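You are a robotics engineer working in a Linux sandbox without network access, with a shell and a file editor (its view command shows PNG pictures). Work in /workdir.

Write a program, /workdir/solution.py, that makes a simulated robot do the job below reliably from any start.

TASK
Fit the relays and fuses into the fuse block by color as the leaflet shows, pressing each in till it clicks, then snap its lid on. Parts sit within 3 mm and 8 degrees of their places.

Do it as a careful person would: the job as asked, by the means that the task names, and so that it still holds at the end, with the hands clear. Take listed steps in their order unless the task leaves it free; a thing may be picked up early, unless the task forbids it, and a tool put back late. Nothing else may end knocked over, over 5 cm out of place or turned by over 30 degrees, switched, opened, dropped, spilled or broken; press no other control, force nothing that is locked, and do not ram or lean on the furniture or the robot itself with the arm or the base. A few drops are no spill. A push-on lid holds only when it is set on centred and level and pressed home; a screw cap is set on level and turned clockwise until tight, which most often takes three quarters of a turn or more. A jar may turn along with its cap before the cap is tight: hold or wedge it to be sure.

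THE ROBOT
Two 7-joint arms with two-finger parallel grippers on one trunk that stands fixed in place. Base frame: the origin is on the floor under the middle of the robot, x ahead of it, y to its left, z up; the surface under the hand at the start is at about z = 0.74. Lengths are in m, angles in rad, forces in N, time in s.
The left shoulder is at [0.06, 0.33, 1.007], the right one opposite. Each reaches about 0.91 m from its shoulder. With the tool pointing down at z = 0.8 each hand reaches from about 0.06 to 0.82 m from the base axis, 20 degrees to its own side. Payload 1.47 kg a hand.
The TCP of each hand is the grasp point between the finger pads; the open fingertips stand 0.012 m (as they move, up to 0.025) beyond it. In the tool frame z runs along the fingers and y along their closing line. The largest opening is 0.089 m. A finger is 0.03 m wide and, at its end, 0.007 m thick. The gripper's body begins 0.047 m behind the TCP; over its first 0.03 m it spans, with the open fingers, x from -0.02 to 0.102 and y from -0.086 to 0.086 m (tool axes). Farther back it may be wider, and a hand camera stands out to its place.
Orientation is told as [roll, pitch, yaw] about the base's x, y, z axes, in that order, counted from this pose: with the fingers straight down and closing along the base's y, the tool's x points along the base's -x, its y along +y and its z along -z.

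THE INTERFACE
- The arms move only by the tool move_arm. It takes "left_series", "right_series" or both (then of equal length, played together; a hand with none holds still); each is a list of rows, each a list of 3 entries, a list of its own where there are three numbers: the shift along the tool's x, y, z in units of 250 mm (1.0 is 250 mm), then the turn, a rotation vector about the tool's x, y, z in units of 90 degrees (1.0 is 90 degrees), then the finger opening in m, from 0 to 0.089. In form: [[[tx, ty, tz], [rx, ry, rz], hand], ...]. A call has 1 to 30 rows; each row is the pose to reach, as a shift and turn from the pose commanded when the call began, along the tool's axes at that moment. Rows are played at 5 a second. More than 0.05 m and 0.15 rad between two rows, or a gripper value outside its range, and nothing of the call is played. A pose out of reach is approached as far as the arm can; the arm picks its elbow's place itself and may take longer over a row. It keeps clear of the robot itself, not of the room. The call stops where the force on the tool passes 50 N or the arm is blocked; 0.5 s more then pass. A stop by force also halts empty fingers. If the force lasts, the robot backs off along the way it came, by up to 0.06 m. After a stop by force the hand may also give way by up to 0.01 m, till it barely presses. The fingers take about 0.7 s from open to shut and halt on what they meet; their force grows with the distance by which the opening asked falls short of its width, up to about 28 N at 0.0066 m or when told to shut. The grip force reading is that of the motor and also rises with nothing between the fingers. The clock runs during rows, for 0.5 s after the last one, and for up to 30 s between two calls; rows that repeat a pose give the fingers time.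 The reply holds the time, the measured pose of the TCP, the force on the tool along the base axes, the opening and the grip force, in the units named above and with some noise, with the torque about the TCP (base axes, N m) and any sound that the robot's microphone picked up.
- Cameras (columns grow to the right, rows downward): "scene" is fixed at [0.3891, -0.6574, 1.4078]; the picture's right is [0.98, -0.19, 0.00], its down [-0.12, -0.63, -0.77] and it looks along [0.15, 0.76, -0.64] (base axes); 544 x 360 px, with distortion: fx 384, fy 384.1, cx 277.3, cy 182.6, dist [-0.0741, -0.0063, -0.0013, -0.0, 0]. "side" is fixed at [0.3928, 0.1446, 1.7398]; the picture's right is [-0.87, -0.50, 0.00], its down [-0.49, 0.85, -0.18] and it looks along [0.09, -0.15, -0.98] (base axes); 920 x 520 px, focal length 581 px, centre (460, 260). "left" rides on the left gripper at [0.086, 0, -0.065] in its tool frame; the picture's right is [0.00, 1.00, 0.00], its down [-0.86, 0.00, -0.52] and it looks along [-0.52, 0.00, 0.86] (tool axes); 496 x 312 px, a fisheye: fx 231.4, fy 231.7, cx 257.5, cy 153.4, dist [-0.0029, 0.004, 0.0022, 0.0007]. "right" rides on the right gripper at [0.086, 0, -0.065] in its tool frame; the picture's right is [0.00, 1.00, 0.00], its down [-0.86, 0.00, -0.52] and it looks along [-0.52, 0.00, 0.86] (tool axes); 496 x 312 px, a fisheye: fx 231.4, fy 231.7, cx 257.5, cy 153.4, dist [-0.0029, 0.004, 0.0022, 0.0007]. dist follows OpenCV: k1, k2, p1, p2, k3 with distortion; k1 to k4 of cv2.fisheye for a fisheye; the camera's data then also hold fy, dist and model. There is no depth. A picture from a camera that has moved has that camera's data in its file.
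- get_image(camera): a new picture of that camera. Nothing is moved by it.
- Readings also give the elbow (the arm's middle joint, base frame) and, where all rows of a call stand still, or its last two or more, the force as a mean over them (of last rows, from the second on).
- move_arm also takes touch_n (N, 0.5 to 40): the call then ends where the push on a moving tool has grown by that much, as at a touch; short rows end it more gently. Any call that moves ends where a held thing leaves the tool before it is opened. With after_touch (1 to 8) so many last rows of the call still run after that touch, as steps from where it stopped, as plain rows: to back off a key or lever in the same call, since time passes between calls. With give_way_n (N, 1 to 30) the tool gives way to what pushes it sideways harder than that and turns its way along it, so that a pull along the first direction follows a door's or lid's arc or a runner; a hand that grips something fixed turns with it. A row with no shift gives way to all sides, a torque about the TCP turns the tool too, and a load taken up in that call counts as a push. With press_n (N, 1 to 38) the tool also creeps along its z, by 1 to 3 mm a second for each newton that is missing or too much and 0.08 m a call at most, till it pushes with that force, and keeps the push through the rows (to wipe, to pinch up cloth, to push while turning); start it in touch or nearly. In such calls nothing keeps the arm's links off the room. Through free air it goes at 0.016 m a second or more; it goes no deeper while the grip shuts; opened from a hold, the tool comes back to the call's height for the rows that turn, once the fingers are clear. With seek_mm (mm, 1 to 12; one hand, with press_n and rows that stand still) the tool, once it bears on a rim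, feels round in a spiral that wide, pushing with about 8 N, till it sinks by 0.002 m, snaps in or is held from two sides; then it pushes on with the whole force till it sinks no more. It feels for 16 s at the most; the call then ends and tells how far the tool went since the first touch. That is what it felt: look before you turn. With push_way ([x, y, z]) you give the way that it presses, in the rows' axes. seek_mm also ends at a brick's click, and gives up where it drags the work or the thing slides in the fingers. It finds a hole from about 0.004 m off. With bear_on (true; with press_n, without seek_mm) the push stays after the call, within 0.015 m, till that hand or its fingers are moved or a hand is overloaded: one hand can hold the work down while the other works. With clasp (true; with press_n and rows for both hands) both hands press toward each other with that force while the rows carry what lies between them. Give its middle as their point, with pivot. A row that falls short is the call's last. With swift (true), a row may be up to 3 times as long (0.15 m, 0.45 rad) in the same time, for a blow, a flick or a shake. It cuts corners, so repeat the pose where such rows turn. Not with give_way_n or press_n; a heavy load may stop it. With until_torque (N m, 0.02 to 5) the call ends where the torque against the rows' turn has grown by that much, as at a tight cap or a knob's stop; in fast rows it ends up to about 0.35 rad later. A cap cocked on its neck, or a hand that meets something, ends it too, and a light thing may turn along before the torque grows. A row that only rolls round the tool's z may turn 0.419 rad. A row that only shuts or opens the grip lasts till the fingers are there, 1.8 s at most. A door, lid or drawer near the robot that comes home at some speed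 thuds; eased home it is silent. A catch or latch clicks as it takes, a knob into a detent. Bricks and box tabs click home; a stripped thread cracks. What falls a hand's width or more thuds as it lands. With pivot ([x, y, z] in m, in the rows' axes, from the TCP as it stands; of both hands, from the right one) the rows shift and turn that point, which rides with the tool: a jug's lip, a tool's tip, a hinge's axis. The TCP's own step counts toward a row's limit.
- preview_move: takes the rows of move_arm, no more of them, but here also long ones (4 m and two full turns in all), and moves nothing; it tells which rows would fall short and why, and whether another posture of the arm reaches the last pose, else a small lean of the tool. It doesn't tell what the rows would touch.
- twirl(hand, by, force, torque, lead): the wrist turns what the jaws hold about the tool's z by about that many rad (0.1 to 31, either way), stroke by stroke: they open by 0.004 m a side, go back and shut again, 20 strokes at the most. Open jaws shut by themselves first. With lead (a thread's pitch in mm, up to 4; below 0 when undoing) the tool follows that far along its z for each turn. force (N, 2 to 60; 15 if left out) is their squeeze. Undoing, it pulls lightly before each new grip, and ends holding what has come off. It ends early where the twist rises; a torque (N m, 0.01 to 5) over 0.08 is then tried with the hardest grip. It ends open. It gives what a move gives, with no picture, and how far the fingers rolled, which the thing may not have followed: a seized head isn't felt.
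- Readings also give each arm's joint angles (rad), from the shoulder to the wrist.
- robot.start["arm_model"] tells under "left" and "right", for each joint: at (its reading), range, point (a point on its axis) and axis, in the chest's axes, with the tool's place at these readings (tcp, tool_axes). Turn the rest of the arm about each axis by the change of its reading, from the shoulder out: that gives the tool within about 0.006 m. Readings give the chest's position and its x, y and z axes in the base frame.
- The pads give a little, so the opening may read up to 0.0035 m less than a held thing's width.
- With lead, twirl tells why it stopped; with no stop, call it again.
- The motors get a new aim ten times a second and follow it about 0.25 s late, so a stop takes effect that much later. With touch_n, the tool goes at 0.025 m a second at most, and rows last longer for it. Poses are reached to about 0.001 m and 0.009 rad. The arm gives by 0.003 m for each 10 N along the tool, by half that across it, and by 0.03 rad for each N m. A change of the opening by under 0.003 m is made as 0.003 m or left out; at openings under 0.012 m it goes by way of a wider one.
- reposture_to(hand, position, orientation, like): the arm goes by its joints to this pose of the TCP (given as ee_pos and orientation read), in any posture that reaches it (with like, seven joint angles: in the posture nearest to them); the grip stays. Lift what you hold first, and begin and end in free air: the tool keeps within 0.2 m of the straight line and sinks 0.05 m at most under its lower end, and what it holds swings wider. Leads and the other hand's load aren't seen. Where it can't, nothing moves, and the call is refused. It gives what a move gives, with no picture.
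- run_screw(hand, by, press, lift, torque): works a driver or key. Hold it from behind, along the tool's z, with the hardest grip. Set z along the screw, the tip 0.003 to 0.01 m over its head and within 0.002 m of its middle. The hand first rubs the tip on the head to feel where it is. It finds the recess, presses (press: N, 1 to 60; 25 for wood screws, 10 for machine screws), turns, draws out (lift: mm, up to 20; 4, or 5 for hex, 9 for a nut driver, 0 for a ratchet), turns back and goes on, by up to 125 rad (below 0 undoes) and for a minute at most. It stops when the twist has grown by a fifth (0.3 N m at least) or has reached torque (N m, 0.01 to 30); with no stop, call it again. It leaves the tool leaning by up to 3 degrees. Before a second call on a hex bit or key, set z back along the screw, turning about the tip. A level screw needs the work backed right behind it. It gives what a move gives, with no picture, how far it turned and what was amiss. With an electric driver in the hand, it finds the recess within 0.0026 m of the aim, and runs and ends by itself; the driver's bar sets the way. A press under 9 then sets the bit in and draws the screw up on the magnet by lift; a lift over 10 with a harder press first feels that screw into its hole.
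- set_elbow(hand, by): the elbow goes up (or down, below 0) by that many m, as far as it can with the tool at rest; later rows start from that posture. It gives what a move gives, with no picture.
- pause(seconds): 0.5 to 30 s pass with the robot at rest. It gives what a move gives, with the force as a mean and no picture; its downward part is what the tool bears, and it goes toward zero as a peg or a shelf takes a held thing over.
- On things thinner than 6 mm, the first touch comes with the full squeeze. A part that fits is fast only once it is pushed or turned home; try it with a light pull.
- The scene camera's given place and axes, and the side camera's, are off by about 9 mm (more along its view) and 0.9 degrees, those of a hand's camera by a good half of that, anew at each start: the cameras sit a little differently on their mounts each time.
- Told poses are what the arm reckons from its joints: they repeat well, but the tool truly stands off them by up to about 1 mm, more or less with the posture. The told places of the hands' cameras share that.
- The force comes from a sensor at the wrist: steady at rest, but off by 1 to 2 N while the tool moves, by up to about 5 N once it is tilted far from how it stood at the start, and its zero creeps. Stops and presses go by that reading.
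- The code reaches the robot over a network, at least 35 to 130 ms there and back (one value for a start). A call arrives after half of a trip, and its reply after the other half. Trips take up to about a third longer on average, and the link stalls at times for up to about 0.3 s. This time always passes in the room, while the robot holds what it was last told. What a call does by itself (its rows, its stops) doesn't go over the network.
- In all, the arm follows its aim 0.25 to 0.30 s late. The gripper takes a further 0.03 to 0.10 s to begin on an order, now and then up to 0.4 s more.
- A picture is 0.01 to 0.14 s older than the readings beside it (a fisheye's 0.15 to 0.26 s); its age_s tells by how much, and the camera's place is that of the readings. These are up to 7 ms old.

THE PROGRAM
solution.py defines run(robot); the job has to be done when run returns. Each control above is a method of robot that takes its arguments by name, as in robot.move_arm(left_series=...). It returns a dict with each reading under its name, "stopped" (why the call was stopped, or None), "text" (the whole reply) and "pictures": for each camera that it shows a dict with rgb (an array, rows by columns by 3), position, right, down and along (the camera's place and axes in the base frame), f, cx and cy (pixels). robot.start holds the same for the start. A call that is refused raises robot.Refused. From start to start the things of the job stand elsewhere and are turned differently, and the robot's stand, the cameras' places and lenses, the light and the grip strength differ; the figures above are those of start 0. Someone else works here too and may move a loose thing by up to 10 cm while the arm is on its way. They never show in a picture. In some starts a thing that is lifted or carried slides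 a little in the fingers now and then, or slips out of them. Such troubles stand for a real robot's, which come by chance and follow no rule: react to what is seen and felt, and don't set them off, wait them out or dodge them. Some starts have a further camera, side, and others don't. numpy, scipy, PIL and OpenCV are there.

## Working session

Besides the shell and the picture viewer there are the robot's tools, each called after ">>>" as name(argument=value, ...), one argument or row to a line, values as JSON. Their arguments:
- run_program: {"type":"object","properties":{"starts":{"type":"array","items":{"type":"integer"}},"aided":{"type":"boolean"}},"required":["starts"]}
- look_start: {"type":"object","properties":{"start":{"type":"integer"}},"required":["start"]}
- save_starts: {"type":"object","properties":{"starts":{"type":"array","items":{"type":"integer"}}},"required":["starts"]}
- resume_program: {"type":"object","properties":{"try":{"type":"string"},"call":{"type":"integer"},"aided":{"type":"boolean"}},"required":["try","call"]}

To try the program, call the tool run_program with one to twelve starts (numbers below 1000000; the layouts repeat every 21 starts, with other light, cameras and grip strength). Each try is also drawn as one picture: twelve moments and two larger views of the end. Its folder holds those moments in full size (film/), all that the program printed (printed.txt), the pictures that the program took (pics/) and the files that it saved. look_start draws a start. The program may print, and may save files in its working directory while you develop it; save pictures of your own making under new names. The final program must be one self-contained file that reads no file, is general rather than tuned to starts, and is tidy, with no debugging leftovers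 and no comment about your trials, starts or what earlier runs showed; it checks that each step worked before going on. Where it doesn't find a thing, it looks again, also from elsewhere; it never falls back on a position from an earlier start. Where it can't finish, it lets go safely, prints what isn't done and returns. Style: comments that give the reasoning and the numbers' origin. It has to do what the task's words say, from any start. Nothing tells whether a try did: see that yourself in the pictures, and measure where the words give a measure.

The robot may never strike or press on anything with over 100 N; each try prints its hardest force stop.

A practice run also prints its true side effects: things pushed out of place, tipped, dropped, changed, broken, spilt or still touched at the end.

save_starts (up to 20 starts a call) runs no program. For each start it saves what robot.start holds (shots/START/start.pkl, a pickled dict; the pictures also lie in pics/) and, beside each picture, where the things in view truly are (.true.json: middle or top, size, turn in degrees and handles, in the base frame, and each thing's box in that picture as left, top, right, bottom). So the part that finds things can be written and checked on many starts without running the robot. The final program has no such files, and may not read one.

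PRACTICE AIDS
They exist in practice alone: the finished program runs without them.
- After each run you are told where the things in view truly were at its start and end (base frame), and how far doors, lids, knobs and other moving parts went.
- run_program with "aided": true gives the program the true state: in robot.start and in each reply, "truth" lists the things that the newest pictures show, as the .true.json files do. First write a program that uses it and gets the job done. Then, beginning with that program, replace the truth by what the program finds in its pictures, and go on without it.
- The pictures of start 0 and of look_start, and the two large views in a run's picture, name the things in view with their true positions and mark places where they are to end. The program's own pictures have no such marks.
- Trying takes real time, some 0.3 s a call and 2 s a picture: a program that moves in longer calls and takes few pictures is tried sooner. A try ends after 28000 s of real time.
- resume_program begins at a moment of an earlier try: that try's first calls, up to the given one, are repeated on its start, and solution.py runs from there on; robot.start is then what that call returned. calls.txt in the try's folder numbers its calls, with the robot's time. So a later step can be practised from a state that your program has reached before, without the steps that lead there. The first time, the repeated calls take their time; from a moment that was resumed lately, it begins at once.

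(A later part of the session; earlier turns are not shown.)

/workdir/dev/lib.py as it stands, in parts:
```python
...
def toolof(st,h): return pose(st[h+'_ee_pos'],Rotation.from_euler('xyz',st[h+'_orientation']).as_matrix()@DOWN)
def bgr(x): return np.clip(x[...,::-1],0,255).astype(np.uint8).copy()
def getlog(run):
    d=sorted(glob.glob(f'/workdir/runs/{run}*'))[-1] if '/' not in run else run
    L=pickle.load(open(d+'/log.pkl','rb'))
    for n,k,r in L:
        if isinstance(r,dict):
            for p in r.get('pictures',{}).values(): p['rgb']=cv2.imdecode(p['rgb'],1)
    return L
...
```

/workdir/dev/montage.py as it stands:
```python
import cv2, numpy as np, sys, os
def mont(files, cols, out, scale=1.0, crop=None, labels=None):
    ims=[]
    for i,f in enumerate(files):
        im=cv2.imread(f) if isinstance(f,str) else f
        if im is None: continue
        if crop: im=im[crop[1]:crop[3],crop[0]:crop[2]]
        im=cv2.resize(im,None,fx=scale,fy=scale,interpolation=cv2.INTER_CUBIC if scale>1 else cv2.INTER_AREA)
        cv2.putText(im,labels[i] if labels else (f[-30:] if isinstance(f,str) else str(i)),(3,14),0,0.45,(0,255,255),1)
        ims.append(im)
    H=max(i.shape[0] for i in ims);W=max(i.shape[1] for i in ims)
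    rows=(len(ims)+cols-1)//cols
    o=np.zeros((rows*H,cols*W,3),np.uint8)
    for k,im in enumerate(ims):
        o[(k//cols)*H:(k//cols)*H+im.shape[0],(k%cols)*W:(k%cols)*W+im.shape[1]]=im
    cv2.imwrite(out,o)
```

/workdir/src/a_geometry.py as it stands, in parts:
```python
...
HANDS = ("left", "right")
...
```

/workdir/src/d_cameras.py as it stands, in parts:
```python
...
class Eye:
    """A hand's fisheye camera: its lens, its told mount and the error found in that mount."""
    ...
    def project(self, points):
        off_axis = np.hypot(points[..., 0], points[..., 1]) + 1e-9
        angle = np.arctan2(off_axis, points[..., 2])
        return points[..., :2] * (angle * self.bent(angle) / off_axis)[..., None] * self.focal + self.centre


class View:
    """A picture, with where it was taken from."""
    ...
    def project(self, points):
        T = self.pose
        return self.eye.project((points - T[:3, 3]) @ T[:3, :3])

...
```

>>> run_program(
  starts=[2,4,5,6,8,9,13,16,17,18,19,20],
  aided=true,
)

```text
start 2: the program ran to its end; ended at 222 s after 176 calls; force stops 0; side effects: none; picture: runs/015_start2/film.png
truly, at the start (base frame, m): red fuse middle [0.617, 0.141, 0.744], turned 133.0 degrees; yellow fuse middle [0.412, 0.053, 0.744], turned -37.0 degrees; blue fuse middle [0.775, 0.206, 0.744], turned 141.0 degrees; green fuse middle [0.533, 0.136, 0.744], turned -98.0 degrees; brown fuse middle [0.319, 0.049, 0.744], turned -61.0 degrees; orange fuse middle [0.594, 0.119, 0.744], turned -141.0 degrees; white fuse middle [0.726, 0.142, 0.744], turned 175.0 degrees; black relay middle [0.622, -0.174, 0.754], turned 130.0 degrees; grey relay middle [0.482, -0.295, 0.754], turned 172.0 degrees; black relay middle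 [0.413, -0.175, 0.754], turned -85.0 degrees; purple relay middle [0.727, -0.166, 0.748], turned -64.0 degrees; teal relay middle [0.472, -0.173, 0.748], turned 146.0 degrees; fuse block lid middle [0.7, -0.02, 0.767], turned -90.0 degrees; spacer sleeve middle [0.503, -0.44, 0.751], turned -90.0 degrees; carbon drag washer middle [0.58, -0.443, 0.761], turned -90.0 degrees; main gear middle [0.503, -0.515, 0.744], turned -90.0 degrees
truly, at the end (base frame, m): red fuse middle [0.617, 0.141, 0.744], turned 133.0 degrees; yellow fuse middle [0.412, 0.053, 0.744], turned -37.0 degrees; blue fuse middle [0.775, 0.206, 0.744], turned 141.0 degrees; green fuse middle [0.533, 0.136, 0.744], turned -98.0 degrees; brown fuse middle [0.319, 0.049, 0.744], turned -61.0 degrees; orange fuse middle [0.594, 0.119, 0.744], turned -141.0 degrees; white fuse middle [0.726, 0.142, 0.744], turned 175.0 degrees; black relay middle [0.622, -0.174, 0.754], turned 130.0 degrees; grey relay middle [0.482, -0.295, 0.754], turned 172.0 degrees; black relay middle [0.413, -0.175, 0.754], turned -85.0 degrees; purple relay middle [0.727, -0.166, 0.748], turned -64.0 degrees; teal relay middle [0.472, -0.173, 0.748], turned 146.0 degrees; fuse block lid middle [0.7, -0.02, 0.767], turned -90.0 degrees; fuse block leaflet middle [0.877, -0.091, 0.873], turned -89.0 degrees; spacer sleeve middle [0.503, -0.44, 0.751], turned -90.0 degrees; main gear middle [0.503, -0.515, 0.744], turned -90.0 degrees
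left [ 0.5406 -0.02    0.7698] -0.13 [ 1.9  4.6  0.6 -9.6 -1.4 -2.2] 39.8
right [ 0.54   -0.0194  0.7701] 0.05 [  1.6   1.9   2.4   2.8 -11.   -4.6] 103.8
done 222.4

start 4: the program ran to its end; ended at 240 s after 177 calls; force stops 0; side effects: none; picture: runs/015_start4/film.png
truly, at the start (base frame, m): red fuse middle [0.63, 0.291, 0.744], turned 102.0 degrees; yellow fuse middle [0.373, 0.077, 0.744], turned 13.0 degrees; blue fuse middle [0.744, 0.226, 0.744], turned 82.0 degrees; green fuse middle [0.544, 0.16, 0.751], turned 99.0 degrees; brown fuse middle [0.403, 0.133, 0.744], turned 100.0 degrees; orange fuse middle [0.596, 0.179, 0.744], turned 50.0 degrees; white fuse middle [0.707, 0.295, 0.744], turned 82.0 degrees; black relay middle [0.666, -0.22, 0.754], turned 160.0 degrees; grey relay middle [0.614, -0.29, 0.754], turned -126.0 degrees; black relay middle [0.418, -0.216, 0.754], turned 34.0 degrees; purple relay middle [0.809, -0.228, 0.748], turned -82.0 degrees; teal relay middle [0.683, -0.107, 0.748], turned -7.0 degrees; fuse block lid middle [0.698, 0.048, 0.767], turned -88.0 degrees; decoy wing middle [0.466, 0.6, 0.759], turned 180.0 degrees; spacer sleeve middle [0.503, -0.39, 0.751], turned -90.0 degrees; carbon drag washer middle [0.58, -0.393, 0.761], turned -90.0 degrees
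truly, at the end (base frame, m): red fuse middle [0.63, 0.291, 0.744], turned 102.0 degrees; yellow fuse middle [0.373, 0.077, 0.744], turned 13.0 degrees; blue fuse middle [0.744, 0.226, 0.744], turned 82.0 degrees; green fuse middle [0.544, 0.16, 0.751], turned 99.0 degrees; brown fuse middle [0.403, 0.133, 0.744], turned 100.0 degrees; orange fuse middle [0.596, 0.179, 0.744], turned 50.0 degrees; white fuse middle [0.707, 0.295, 0.744], turned 82.0 degrees; black relay middle [0.666, -0.22, 0.754], turned 160.0 degrees; grey relay middle [0.614, -0.29, 0.754], turned -126.0 degrees; black relay middle [0.418, -0.216, 0.754], turned 34.0 degrees; purple relay middle [0.809, -0.228, 0.748], turned -82.0 degrees; teal relay middle [0.683, -0.107, 0.748], turned -7.0 degrees; fuse block lid middle [0.698, 0.048, 0.767], turned -88.0 degrees; decoy battery middle [0.713, 0.521, 0.757], turned 0.0 degrees; decoy battery middle [0.713, 0.583, 0.757], turned 0.0 degrees; main gear middle [0.503, -0.465, 0.744], turned -90.0 degrees
left [0.5403 0.0296 0.7698] 0.07 [ 0.8  0.8 -0.1 -2.7  0.8  6.4] 49.8
right [0.5398 0.0303 0.7696] 0.01 [ -6.   -2.7   0.6 -14.9 -10.2   1.2] 112.5
done 239.5

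start 5: the program ran to its end; ended at 223 s after 173 calls; force stops 0; side effects: none; picture: runs/015_start5/film.png
truly, at the start (base frame, m): red fuse middle [0.683, 0.201, 0.744], turned 137.0 degrees; yellow fuse middle [0.404, 0.099, 0.744], turned 85.0 degrees; blue fuse middle [0.756, 0.093, 0.744], turned -132.0 degrees; green fuse middle [0.447, -0.04, 0.744], turned 35.0 degrees; brown fuse middle [0.409, 0.169, 0.744], turned 162.0 degrees; orange fuse middle [0.546, 0.21, 0.744], turned 88.0 degrees; white fuse middle [0.788, 0.18, 0.744], turned 93.0 degrees; black relay middle [0.651, -0.275, 0.764], turned 0.0 degrees; grey relay middle [0.535, -0.275, 0.764], turned 0.0 degrees; black relay middle [0.396, -0.11, 0.754], turned 23.0 degrees; purple relay middle [0.739, -0.222, 0.748], turned 54.0 degrees; teal relay middle [0.599, -0.222, 0.748], turned 49.0 degrees; fuse block lid middle [0.669, -0.063, 0.767], turned -90.0 degrees; carbon drag washer middle [0.58, -0.493, 0.761], turned -90.0 degrees; knurled handle nut middle [0.658, -0.485, 0.746], turned -90.0 degrees; fuse block leaflet middle [0.885, -0.07, 0.873], turned -90.0 degrees
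truly, at the end (base frame, m): red fuse middle [0.683, 0.201, 0.744], turned 137.0 degrees; yellow fuse middle [0.404, 0.099, 0.744], turned 85.0 degrees; blue fuse middle [0.756, 0.093, 0.744], turned -132.0 degrees; green fuse middle [0.447, -0.04, 0.744], turned 35.0 degrees; brown fuse middle [0.409, 0.169, 0.744], turned 162.0 degrees; orange fuse middle [0.546, 0.21, 0.744], turned 88.0 degrees; white fuse middle [0.788, 0.18, 0.744], turned 93.0 degrees; black relay middle [0.651, -0.275, 0.764], turned 0.0 degrees; grey relay middle [0.535, -0.275, 0.764], turned 0.0 degrees; black relay middle [0.396, -0.11, 0.754], turned 23.0 degrees; purple relay middle [0.739, -0.222, 0.748], turned 54.0 degrees; teal relay middle [0.599, -0.222, 0.748], turned 49.0 degrees; fuse block lid middle [0.669, -0.063, 0.767], turned -90.0 degrees; decoy battery middle [0.713, 0.421, 0.757], turned 0.0 degrees; decoy battery middle [0.713, 0.483, 0.757], turned 0.0 degrees; spacer sleeve middle [0.503, -0.49, 0.751], turned -90.0 degrees
left [ 0.5398 -0.0702  0.7702] -0.03 [ 0.6 -5.8 -0.3 -5.7  9.2  7.3] 42.8
right [ 0.54   -0.07    0.7696] -0.02 [2.1 1.7 0.4 1.1 6.2 0.2] 104.2
done 222.9

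start 6: the program ran to its end; ended at 230 s after 178 calls; force stops 0; side effects: none; picture: runs/015_start6/film.png
truly, at the start (base frame, m): red fuse middle [0.633, 0.185, 0.762], turned 0.0 degrees; yellow fuse middle [0.558, 0.251, 0.744], turned 90.0 degrees; blue fuse middle [0.73, 0.138, 0.744], turned -51.0 degrees; green fuse middle [0.46, -0.002, 0.744], turned 42.0 degrees; brown fuse middle [0.384, 0.18, 0.744], turned 103.0 degrees; orange fuse middle [0.609, 0.129, 0.744], turned 89.0 degrees; white fuse middle [0.696, 0.256, 0.744], turned 67.0 degrees; black relay middle [0.597, -0.282, 0.754], turned -115.0 degrees; grey relay middle [0.535, -0.225, 0.764], turned 0.0 degrees; black relay middle [0.532, -0.322, 0.754], turned 159.0 degrees; purple relay middle [0.685, -0.295, 0.748], turned 179.0 degrees; teal relay middle [0.619, -0.075, 0.748], turned -78.0 degrees; fuse block lid middle [0.7, -0.02, 0.767], turned -90.0 degrees; spacer sleeve middle [0.503, -0.44, 0.751], turned -90.0 degrees; carbon drag washer middle [0.58, -0.443, 0.761], turned -90.0 degrees; knurled handle nut middle [0.658, -0.435, 0.746], turned -90.0 degrees
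truly, at the end (base frame, m): red fuse middle [0.633, 0.185, 0.762], turned 0.0 degrees; yellow fuse middle [0.558, 0.251, 0.744], turned 90.0 degrees; blue fuse middle [0.73, 0.138, 0.744], turned -51.0 degrees; green fuse middle [0.46, -0.002, 0.744], turned 42.0 degrees; brown fuse middle [0.384, 0.18, 0.744], turned 103.0 degrees; orange fuse middle [0.609, 0.129, 0.744], turned 89.0 degrees; white fuse middle [0.696, 0.256, 0.744], turned 67.0 degrees; black relay middle [0.597, -0.282, 0.754], turned -115.0 degrees; grey relay middle [0.535, -0.225, 0.764], turned 0.0 degrees; black relay middle [0.532, -0.322, 0.754], turned 159.0 degrees; purple relay middle [0.685, -0.295, 0.748], turned 179.0 degrees; teal relay middle [0.619, -0.075, 0.748], turned -78.0 degrees; fuse block lid middle [0.7, -0.02, 0.767], turned -90.0 degrees; decoy battery middle [0.713, 0.471, 0.757], turned 0.0 degrees; decoy battery middle [0.713, 0.533, 0.757], turned 0.0 degrees; spacer sleeve middle [0.503, -0.44, 0.751], turned -90.0 degrees
left [ 0.5398 -0.0197  0.7696] 0.08 [ 2.5  2.5 -6.5  1.9  3.9  1.1] 39.1
right [ 0.5401 -0.0197  0.7701] -0.11 [ 4.6 -0.3 -5.  -5.  -7.9  8.3] 100.0
done 230.2

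start 8: the program ran to its end; ended at 221 s after 173 calls; force stops 0; side effects: none; picture: runs/015_start8/film.png
truly, at the start (base frame, m): red fuse middle [0.683, 0.085, 0.762], turned 0.0 degrees; yellow fuse middle [0.568, 0.193, 0.744], turned 123.0 degrees; blue fuse middle [0.797, 0.157, 0.744], turned 4.0 degrees; green fuse middle [0.451, 0.044, 0.744], turned -47.0 degrees; brown fuse middle [0.409, 0.144, 0.744], turned 16.0 degrees; orange fuse middle [0.634, 0.161, 0.744], turned 143.0 degrees; white fuse middle [0.732, 0.157, 0.744], turned 152.0 degrees; black relay middle [0.717, -0.263, 0.754], turned 0.0 degrees; grey relay middle [0.59, -0.262, 0.758], turned -102.0 degrees; black relay middle [0.414, -0.139, 0.754], turned 117.0 degrees; purple relay middle [0.783, -0.254, 0.748], turned -20.0 degrees; teal relay middle [0.66, -0.288, 0.748], turned -23.0 degrees; fuse block lid middle [0.738, -0.101, 0.767], turned -91.0 degrees; decoy wing middle [0.516, 0.45, 0.759], turned -180.0 degrees
truly, at the end (base frame, m): red fuse middle [0.683, 0.085, 0.762], turned 0.0 degrees; yellow fuse middle [0.568, 0.193, 0.744], turned 123.0 degrees; blue fuse middle [0.797, 0.157, 0.744], turned 4.0 degrees; green fuse middle [0.451, 0.044, 0.744], turned -47.0 degrees; brown fuse middle [0.409, 0.144, 0.744], turned 16.0 degrees; orange fuse middle [0.634, 0.161, 0.744], turned 143.0 degrees; white fuse middle [0.732, 0.157, 0.744], turned 152.0 degrees; black relay middle [0.717, -0.263, 0.754], turned 0.0 degrees; grey relay middle [0.59, -0.262, 0.758], turned -102.0 degrees; black relay middle [0.414, -0.139, 0.754], turned 117.0 degrees; purple relay middle [0.783, -0.254, 0.748], turned -20.0 degrees; teal relay middle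 [0.66, -0.288, 0.748], turned -23.0 degrees; fuse block lid middle [0.738, -0.101, 0.767], turned -91.0 degrees; decoy battery middle [0.763, 0.371, 0.757], turned 0.0 degrees; spacer sleeve middle [0.553, -0.54, 0.751], turned -90.0 degrees; fuse block leaflet middle [0.935, -0.12, 0.873], turned -90.0 degrees
left [ 0.5897 -0.1195  0.7698] 0.01 [ 4.  -0.6 10.4  8.6  0.7 -1.9] 41.8
right [ 0.5901 -0.1202  0.7707] -0.04 [ 3.2  1.9 -2.1 -0.8 -1.9 -3.4] 102.8
done 221.0

start 9: the program ran to its end; ended at 214 s after 172 calls; force stops 0; side effects: none; picture: runs/015_start9/film.png
truly, at the start (base frame, m): red fuse middle [0.597, 0.256, 0.744], turned 33.0 degrees; yellow fuse middle [0.372, 0.059, 0.744], turned -145.0 degrees; blue fuse middle [0.731, 0.14, 0.744], turned -117.0 degrees; green fuse middle [0.498, 0.121, 0.744], turned -114.0 degrees; brown fuse middle [0.405, 0.236, 0.744], turned -106.0 degrees; orange fuse middle [0.598, 0.119, 0.744], turned -72.0 degrees; white fuse middle [0.673, 0.185, 0.762], turned 0.0 degrees; black relay middle [0.614, -0.137, 0.754], turned 90.0 degrees; grey relay middle [0.565, -0.164, 0.754], turned -147.0 degrees; black relay middle [0.43, -0.013, 0.754], turned 96.0 degrees; purple relay middle [0.734, -0.17, 0.748], turned -12.0 degrees; teal relay middle [0.66, -0.308, 0.748], turned -24.0 degrees; fuse block lid middle [0.7, -0.02, 0.767], turned -90.0 degrees
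truly, at the end (base frame, m): red fuse middle [0.597, 0.256, 0.744], turned 33.0 degrees; yellow fuse middle [0.372, 0.059, 0.744], turned -145.0 degrees; blue fuse middle [0.731, 0.14, 0.744], turned -117.0 degrees; green fuse middle [0.498, 0.121, 0.744], turned -114.0 degrees; brown fuse middle [0.405, 0.236, 0.744], turned -106.0 degrees; orange fuse middle [0.598, 0.119, 0.744], turned -72.0 degrees; white fuse middle [0.673, 0.185, 0.762], turned 0.0 degrees; black relay middle [0.614, -0.137, 0.754], turned 90.0 degrees; grey relay middle [0.565, -0.164, 0.754], turned -147.0 degrees; black relay middle [0.43, -0.013, 0.754], turned 96.0 degrees; purple relay middle [0.734, -0.17, 0.748], turned -12.0 degrees; teal relay middle [0.66, -0.308, 0.748], turned -24.0 degrees; fuse block lid middle [0.7, -0.02, 0.767], turned -90.0 degrees; decoy battery middle [0.713, 0.471, 0.757], turned 0.0 degrees; spacer sleeve middle [0.503, -0.44, 0.751], turned -90.0 degrees; main gear middle [0.503, -0.515, 0.744], turned -90.0 degrees
left [ 0.5399 -0.0202  0.7701] -0.14 [ 1.3 -2.  -0.5  7.9  8.6 -0.1] 39.0
right [ 0.5398 -0.0209  0.7703] -0.07 [ 4.2  3.  -1.9 -8.6 -4.8 -5.6] 99.6
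done 213.9

start 13: the program ran to its end; ended at 222 s after 170 calls; force stops 0; side effects: none; picture: runs/015_start13/film.png
truly, at the start (base frame, m): red fuse middle [0.683, 0.235, 0.762], turned 0.0 degrees; yellow fuse middle [0.563, 0.235, 0.762], turned 0.0 degrees; blue fuse middle [0.744, 0.302, 0.744], turned 177.0 degrees; green fuse middle [0.47, 0.059, 0.744], turned 127.0 degrees; brown fuse middle [0.433, 0.137, 0.744], turned 106.0 degrees; orange fuse middle [0.648, 0.184, 0.744], turned -138.0 degrees; white fuse middle [0.688, 0.183, 0.744], turned 174.0 degrees; black relay middle [0.74, -0.265, 0.754], turned -74.0 degrees; grey relay middle [0.607, -0.269, 0.754], turned 0.0 degrees; black relay middle [0.509, -0.052, 0.754], turned -105.0 degrees; purple relay middle [0.796, -0.203, 0.748], turned 80.0 degrees; teal relay middle [0.649, -0.115, 0.748], turned -179.0 degrees; fuse block lid middle [0.75, 0.03, 0.767], turned -90.0 degrees; main gear middle [0.553, -0.465, 0.744], turned -90.0 degrees; spacer sleeve middle [0.553, -0.39, 0.751], turned -90.0 degrees; steel drag washer middle [0.63, -0.457, 0.761], turned -90.0 degrees
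truly, at the end (base frame, m): red fuse middle [0.683, 0.235, 0.762], turned 0.0 degrees; yellow fuse middle [0.563, 0.235, 0.762], turned 0.0 degrees; blue fuse middle [0.744, 0.302, 0.744], turned 177.0 degrees; green fuse middle [0.47, 0.059, 0.744], turned 127.0 degrees; brown fuse middle [0.433, 0.137, 0.744], turned 106.0 degrees; orange fuse middle [0.648, 0.184, 0.744], turned -138.0 degrees; white fuse middle [0.688, 0.183, 0.744], turned 174.0 degrees; black relay middle [0.687, -0.24, 0.754], turned -81.0 degrees; grey relay middle [0.607, -0.269, 0.754], turned 0.0 degrees; black relay middle [0.509, -0.052, 0.754], turned -105.0 degrees; purple relay middle [0.796, -0.203, 0.748], turned 80.0 degrees; teal relay middle [0.649, -0.115, 0.748], turned -179.0 degrees; fuse block lid middle [0.75, 0.03, 0.767], turned -90.0 degrees; fuse block leaflet middle [0.935, 0.03, 0.873], turned -90.0 degrees; main gear middle [0.553, -0.465, 0.744], turned -90.0 degrees; spacer sleeve middle [0.553, -0.39, 0.751], turned -90.0 degrees
left [0.5901 0.0302 0.7696] 0.02 [ 2.6 -0.5 -4.6 -2.6  3.2  1.2] 37.4
right [0.5899 0.0305 0.7707] 0.0 [-5.   1.1  3.1 -6.2 -0.1  9.1] 99.5
done 221.4

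start 16: the program ran to its end; ended at 241 s after 176 calls; force stops 0; side effects: none; picture: runs/015_start16/film.png
truly, at the start (base frame, m): red fuse middle [0.685, 0.357, 0.744], turned 145.0 degrees; yellow fuse middle [0.591, 0.377, 0.744], turned -66.0 degrees; blue fuse middle [0.737, 0.34, 0.744], turned -166.0 degrees; green fuse middle [0.549, 0.338, 0.744], turned -124.0 degrees; brown fuse middle [0.471, 0.275, 0.744], turned 73.0 degrees; orange fuse middle [0.63, 0.377, 0.744], turned -177.0 degrees; white fuse middle [0.832, 0.354, 0.744], turned -143.0 degrees; black relay middle [0.701, -0.125, 0.764], turned 0.0 degrees; grey relay middle [0.473, 0.028, 0.754], turned -69.0 degrees; black relay middle [0.447, -0.047, 0.754], turned 28.0 degrees; purple relay middle [0.759, -0.068, 0.748], turned -68.0 degrees; teal relay middle [0.645, -0.069, 0.748], turned 62.0 degrees; fuse block lid middle [0.716, 0.089, 0.767], turned -88.0 degrees; spacer sleeve middle [0.553, -0.34, 0.751], turned -90.0 degrees; decoy wing middle [0.516, 0.65, 0.759], turned 180.0 degrees
truly, at the end (base frame, m): red fuse middle [0.685, 0.357, 0.744], turned 145.0 degrees; yellow fuse middle [0.591, 0.377, 0.744], turned -66.0 degrees; blue fuse middle [0.737, 0.34, 0.744], turned -166.0 degrees; green fuse middle [0.549, 0.338, 0.744], turned -124.0 degrees; brown fuse middle [0.471, 0.275, 0.744], turned 73.0 degrees; orange fuse middle [0.63, 0.377, 0.744], turned -177.0 degrees; white fuse middle [0.832, 0.354, 0.744], turned -143.0 degrees; black relay middle [0.701, -0.125, 0.764], turned 0.0 degrees; grey relay middle [0.473, 0.028, 0.754], turned -69.0 degrees; black relay middle [0.447, -0.047, 0.754], turned 28.0 degrees; purple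 relay middle [0.759, -0.068, 0.748], turned -68.0 degrees; teal relay middle [0.645, -0.069, 0.748], turned 62.0 degrees; fuse block lid middle [0.76, 0.103, 0.767], turned -87.0 degrees; main gear middle [0.553, -0.415, 0.744], turned -90.0 degrees; spacer sleeve middle [0.553, -0.34, 0.751], turned -90.0 degrees; steel drag washer middle [0.63, -0.407, 0.761], turned -90.0 degrees
left [0.5901 0.0801 0.7695] -0.1 [-0.6  2.6 -7.   1.9 -6.2  5. ] 46.6
right [0.5903 0.0803 0.7695] -0.08 [  0.3   8.9  -2.1 -10.8  -3.   -3.1] 110.1
done 240.9

start 17: the program ran to its end; ended at 227 s after 179 calls; force stops 0; side effects: none; picture: runs/015_start17/film.png
truly, at the start (base frame, m): red fuse middle [0.672, 0.135, 0.744], turned -62.0 degrees; yellow fuse middle [0.529, 0.117, 0.749], turned 101.0 degrees; blue fuse middle [0.713, 0.185, 0.762], turned 0.0 degrees; green fuse middle [0.553, 0.185, 0.762], turned 0.0 degrees; brown fuse middle [0.372, 0.08, 0.744], turned 11.0 degrees; orange fuse middle [0.608, 0.134, 0.744], turned -51.0 degrees; white fuse middle [0.773, 0.228, 0.744], turned 63.0 degrees; black relay middle [0.626, -0.171, 0.754], turned -153.0 degrees; grey relay middle [0.633, -0.287, 0.754], turned 179.0 degrees; black relay middle [0.375, -0.063, 0.754], turned 76.0 degrees; purple relay middle [0.718, -0.17, 0.748], turned 163.0 degrees; teal relay middle [0.561, -0.29, 0.748], turned -65.0 degrees; fuse block lid middle [0.694, -0.013, 0.767], turned -85.0 degrees; spacer sleeve middle [0.503, -0.44, 0.751], turned -90.0 degrees; carbon drag washer middle [0.58, -0.443, 0.761], turned -90.0 degrees; decoy wing middle [0.466, 0.55, 0.759], turned -180.0 degrees
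truly, at the end (base frame, m): red fuse middle [0.672, 0.135, 0.744], turned -62.0 degrees; yellow fuse middle [0.529, 0.117, 0.749], turned 101.0 degrees; blue fuse middle [0.713, 0.185, 0.762], turned 0.0 degrees; green fuse middle [0.553, 0.185, 0.762], turned 0.0 degrees; brown fuse middle [0.372, 0.08, 0.744], turned 11.0 degrees; orange fuse middle [0.608, 0.134, 0.744], turned -51.0 degrees; white fuse middle [0.773, 0.228, 0.744], turned 63.0 degrees; black relay middle [0.626, -0.171, 0.754], turned -153.0 degrees; grey relay middle [0.633, -0.287, 0.754], turned 179.0 degrees; black relay middle [0.375, -0.063, 0.754], turned 76.0 degrees; purple relay middle [0.718, -0.17, 0.748], turned 163.0 degrees; teal relay middle [0.561, -0.29, 0.748], turned -65.0 degrees; fuse block lid middle [0.694, -0.013, 0.767], turned -85.0 degrees; decoy battery middle [0.713, 0.471, 0.757], turned 0.0 degrees; spacer sleeve middle [0.503, -0.44, 0.751], turned -90.0 degrees; decoy battery middle [0.713, 0.533, 0.757], turned 0.0 degrees
left [ 0.5406 -0.0192  0.7697] -0.1 [ 4.4 -2.8 -5.5  1.   7.1 -3.5] 38.7
right [ 0.541  -0.0186  0.7711] 0.04 [ -2.1   0.5   1.8 -10.9   1.2   9.1] 98.7
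done 227.0

start 18: the program ran to its end; ended at 227 s after 174 calls; force stops 0; side effects: none; picture: runs/015_start18/film.png
truly, at the start (base frame, m): red fuse middle [0.632, 0.244, 0.744], turned -86.0 degrees; yellow fuse middle [0.555, 0.216, 0.748], turned 27.0 degrees; blue fuse middle [0.681, 0.353, 0.744], turned -28.0 degrees; green fuse middle [0.572, 0.353, 0.744], turned 7.0 degrees; brown fuse middle [0.427, 0.211, 0.744], turned 33.0 degrees; orange fuse middle [0.593, 0.285, 0.762], turned 0.0 degrees; white fuse middle [0.739, 0.346, 0.744], turned -94.0 degrees; black relay middle [0.598, -0.075, 0.754], turned 45.0 degrees; grey relay middle [0.535, -0.125, 0.764], turned 0.0 degrees; black relay middle [0.396, -0.065, 0.754], turned -54.0 degrees; purple relay middle [0.716, -0.207, 0.748], turned 67.0 degrees; teal relay middle [0.593, -0.125, 0.764], turned 0.0 degrees; fuse block lid middle [0.684, 0.086, 0.767], turned -86.0 degrees
truly, at the end (base frame, m): red fuse middle [0.632, 0.244, 0.744], turned -86.0 degrees; yellow fuse middle [0.555, 0.216, 0.748], turned 27.0 degrees; blue fuse middle [0.681, 0.353, 0.744], turned -28.0 degrees; green fuse middle [0.572, 0.353, 0.744], turned 7.0 degrees; brown fuse middle [0.427, 0.211, 0.744], turned 33.0 degrees; orange fuse middle [0.593, 0.285, 0.762], turned 0.0 degrees; white fuse middle [0.739, 0.346, 0.744], turned -94.0 degrees; black relay middle [0.598, -0.075, 0.754], turned 45.0 degrees; grey relay middle [0.535, -0.125, 0.764], turned 0.0 degrees; black relay middle [0.396, -0.065, 0.754], turned -54.0 degrees; purple relay middle [0.716, -0.207, 0.748], turned 67.0 degrees; teal relay middle [0.593, -0.125, 0.764], turned 0.0 degrees; fuse block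 lid middle [0.684, 0.086, 0.767], turned -86.0 degrees; decoy battery middle [0.713, 0.571, 0.757], turned 0.0 degrees; decoy battery middle [0.713, 0.633, 0.757], turned 0.0 degrees; main gear middle [0.503, -0.415, 0.744], turned -90.0 degrees
left [0.5399 0.0805 0.7695] -0.03 [-2.  -1.7 -0.8 -1.4 -3.3  6.4] 41.8
right [0.54   0.0802 0.7698] 0.02 [-3.  -2.2 -8.9 -4.9  6.8 -7.8] 108.0
done 226.4

start 19: the program ran to its end; ended at 225 s after 176 calls; force stops 0; side effects: none; picture: runs/015_start19/film.png
truly, at the start (base frame, m): red fuse middle [0.664, 0.056, 0.744], turned -179.0 degrees; yellow fuse middle [0.525, 0.303, 0.744], turned 5.0 degrees; blue fuse middle [0.663, 0.287, 0.744], turned 41.0 degrees; green fuse middle [0.634, 0.184, 0.744], turned 111.0 degrees; brown fuse middle [0.42, 0.131, 0.744], turned -48.0 degrees; orange fuse middle [0.643, 0.235, 0.762], turned 0.0 degrees; white fuse middle [0.753, 0.181, 0.744], turned 50.0 degrees; black relay middle [0.613, -0.231, 0.754], turned 154.0 degrees; grey relay middle [0.479, -0.03, 0.754], turned 56.0 degrees; black relay middle [0.415, -0.107, 0.754], turned 127.0 degrees; purple relay middle [0.77, -0.133, 0.748], turned -46.0 degrees; teal relay middle [0.657, -0.103, 0.748], turned 1.0 degrees; fuse block lid middle [0.754, 0.027, 0.767], turned -89.0 degrees; spacer sleeve middle [0.553, -0.39, 0.751], turned -90.0 degrees; decoy wing middle [0.516, 0.6, 0.759], turned -180.0 degrees; carbon drag washer middle [0.63, -0.393, 0.761], turned -90.0 degrees
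truly, at the end (base frame, m): red fuse middle [0.664, 0.056, 0.744], turned -179.0 degrees; yellow fuse middle [0.525, 0.303, 0.744], turned 5.0 degrees; blue fuse middle [0.663, 0.287, 0.744], turned 41.0 degrees; green fuse middle [0.634, 0.184, 0.744], turned 111.0 degrees; brown fuse middle [0.42, 0.131, 0.744], turned -48.0 degrees; orange fuse middle [0.643, 0.235, 0.762], turned 0.0 degrees; white fuse middle [0.753, 0.181, 0.744], turned 50.0 degrees; black relay middle [0.613, -0.231, 0.754], turned 154.0 degrees; grey relay middle [0.479, -0.03, 0.754], turned 56.0 degrees; black relay middle [0.415, -0.107, 0.754], turned 127.0 degrees; purple relay middle [0.77, -0.133, 0.748], turned -46.0 degrees; teal relay middle [0.657, -0.103, 0.748], turned 1.0 degrees; fuse block lid middle [0.754, 0.027, 0.767], turned -89.0 degrees; fuse block leaflet middle [0.943, 0.003, 0.873], turned -90.0 degrees; spacer sleeve middle [0.553, -0.39, 0.751], turned -90.0 degrees; main gear middle [0.553, -0.465, 0.744], turned -90.0 degrees
left [0.5899 0.0303 0.7702] -0.01 [ -3.8  -7.   -3.6 -13.3   3.2   1.2] 43.3
right [0.5902 0.0301 0.7702] -0.01 [ 4.7  2.2 11.6 -6.3 -1.7  5.6] 105.4
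done 224.4

start 20: the program ran to its end; ended at 221 s after 179 calls; force stops 0; side effects: none; picture: runs/015_start20/film.png
truly, at the start (base frame, m): red fuse middle [0.668, 0.245, 0.744], turned 97.0 degrees; yellow fuse middle [0.523, 0.119, 0.748], turned 90.0 degrees; blue fuse middle [0.652, 0.107, 0.744], turned 40.0 degrees; green fuse middle [0.551, 0.142, 0.744], turned 154.0 degrees; brown fuse middle [0.349, 0.053, 0.744], turned 153.0 degrees; orange fuse middle [0.565, 0.235, 0.744], turned -14.0 degrees; white fuse middle [0.722, 0.113, 0.744], turned -39.0 degrees; black relay middle [0.622, -0.353, 0.754], turned 176.0 degrees; grey relay middle [0.535, -0.225, 0.764], turned 0.0 degrees; black relay middle [0.565, -0.283, 0.754], turned 0.0 degrees; purple relay middle [0.704, -0.343, 0.748], turned -164.0 degrees; teal relay middle [0.6, -0.164, 0.748], turned 23.0 degrees; fuse block lid middle [0.706, -0.057, 0.767], turned -86.0 degrees
truly, at the end (base frame, m): red fuse middle [0.668, 0.245, 0.744], turned 97.0 degrees; yellow fuse middle [0.523, 0.119, 0.748], turned 90.0 degrees; blue fuse middle [0.652, 0.107, 0.744], turned 40.0 degrees; green fuse middle [0.551, 0.142, 0.744], turned 154.0 degrees; brown fuse middle [0.349, 0.053, 0.744], turned 153.0 degrees; orange fuse middle [0.565, 0.235, 0.744], turned -14.0 degrees; white fuse middle [0.722, 0.113, 0.744], turned -39.0 degrees; black relay middle [0.622, -0.353, 0.754], turned 176.0 degrees; grey relay middle [0.535, -0.225, 0.764], turned 0.0 degrees; black relay middle [0.66, -0.27, 0.754], turned -3.0 degrees; purple relay middle [0.704, -0.343, 0.748], turned -164.0 degrees; teal relay middle [0.6, -0.164, 0.748], turned 23.0 degrees; fuse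 block lid middle [0.706, -0.057, 0.767], turned -86.0 degrees; fuse block leaflet middle [0.885, -0.02, 0.873], turned -90.0 degrees; spacer sleeve middle [0.503, -0.44, 0.751], turned -90.0 degrees; main gear middle [0.503, -0.515, 0.744], turned -90.0 degrees
left [ 0.5401 -0.0195  0.7699] 0.04 [ 4.1  2.   3.5  2.5 -5.5 -0.6] 38.8
right [ 0.5395 -0.0204  0.769 ] -0.08 [ 1.4  1.2 -5.5 -9.5 -0.5  9.1] 103.4
done 220.9
```

```bash
cd /workdir; cat > dev/data.py <<'E'
from lib import *
class Data:
    def __init__(s,d):
        L=getlog(d); st=L[0][2]; s.name=d.split('start')[-1]
        s.eyes={h:Eye(st['pictures'][h],toolof(st,h)) for h in HANDS}
        s.calib=[];s.survey=[];s.close=[];s.blocks={};cur=None;last=st
        for n,k,r in L[1:]:
            if n=='note':
                if k['tag']=='calibrate': cur=s.calib
                if k['tag']=='overlook': cur=s.survey; s.blocks[k['hand']]=k['block']; s.eyes[k['hand']].error=k['error']
                if k['tag']=='close': cur=[]; s.close.append((k['hand'],k['thing'],cur))
            elif n=='get_image' and cur is not None:
                h=k['camera']; v=View(s.eyes[h],r['pictures'][h],last[h+'_finger_gap']); v.truth=r.get('truth',[]); v.hand=h; cur.append(v)
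            elif isinstance(r,dict) and 't' in r: last=r
        s.block=s.blocks['right']
        s.things={}
        for v in s.calib+s.survey:
            for t in v.truth: s.things[t['name'],tuple(t['centre'])]=t
        s.things=list(s.things.values())
RUNS=sorted(glob.glob('/workdir/runs/01[45]_start*'),key=lambda d:int(d.split('start')[-1]))
E
cat > dev/t1.py <<'E'
from data import *
ims=[];lab=[]
for d in RUNS:
    D=Data(d)
    for h,t,V in D.close:
        if t['name'].split()[0] in('white','grey','brown','black','orange','yellow') and not any(l==D.name+t['name'][:3] for l in lab):
            for v in V:
                u=v.project(np.array(t['centre'])).astype(int)+60
                im=cv2.copyMakeBorder(bgr(v.rgb),60,60,60,60,0)[u[1]-48:u[1]+48,u[0]-48:u[0]+48]
                ims.append(im); lab.append(D.name+t['name'][:3])
order=sorted(range(len(ims)),key=lambda i:lab[i][-3:])
mont([ims[i] for i in order],15,'view/a.png',1.25,labels=[lab[i] for i in order])
E
python dev/t1.py
```

```text
(no output)
```

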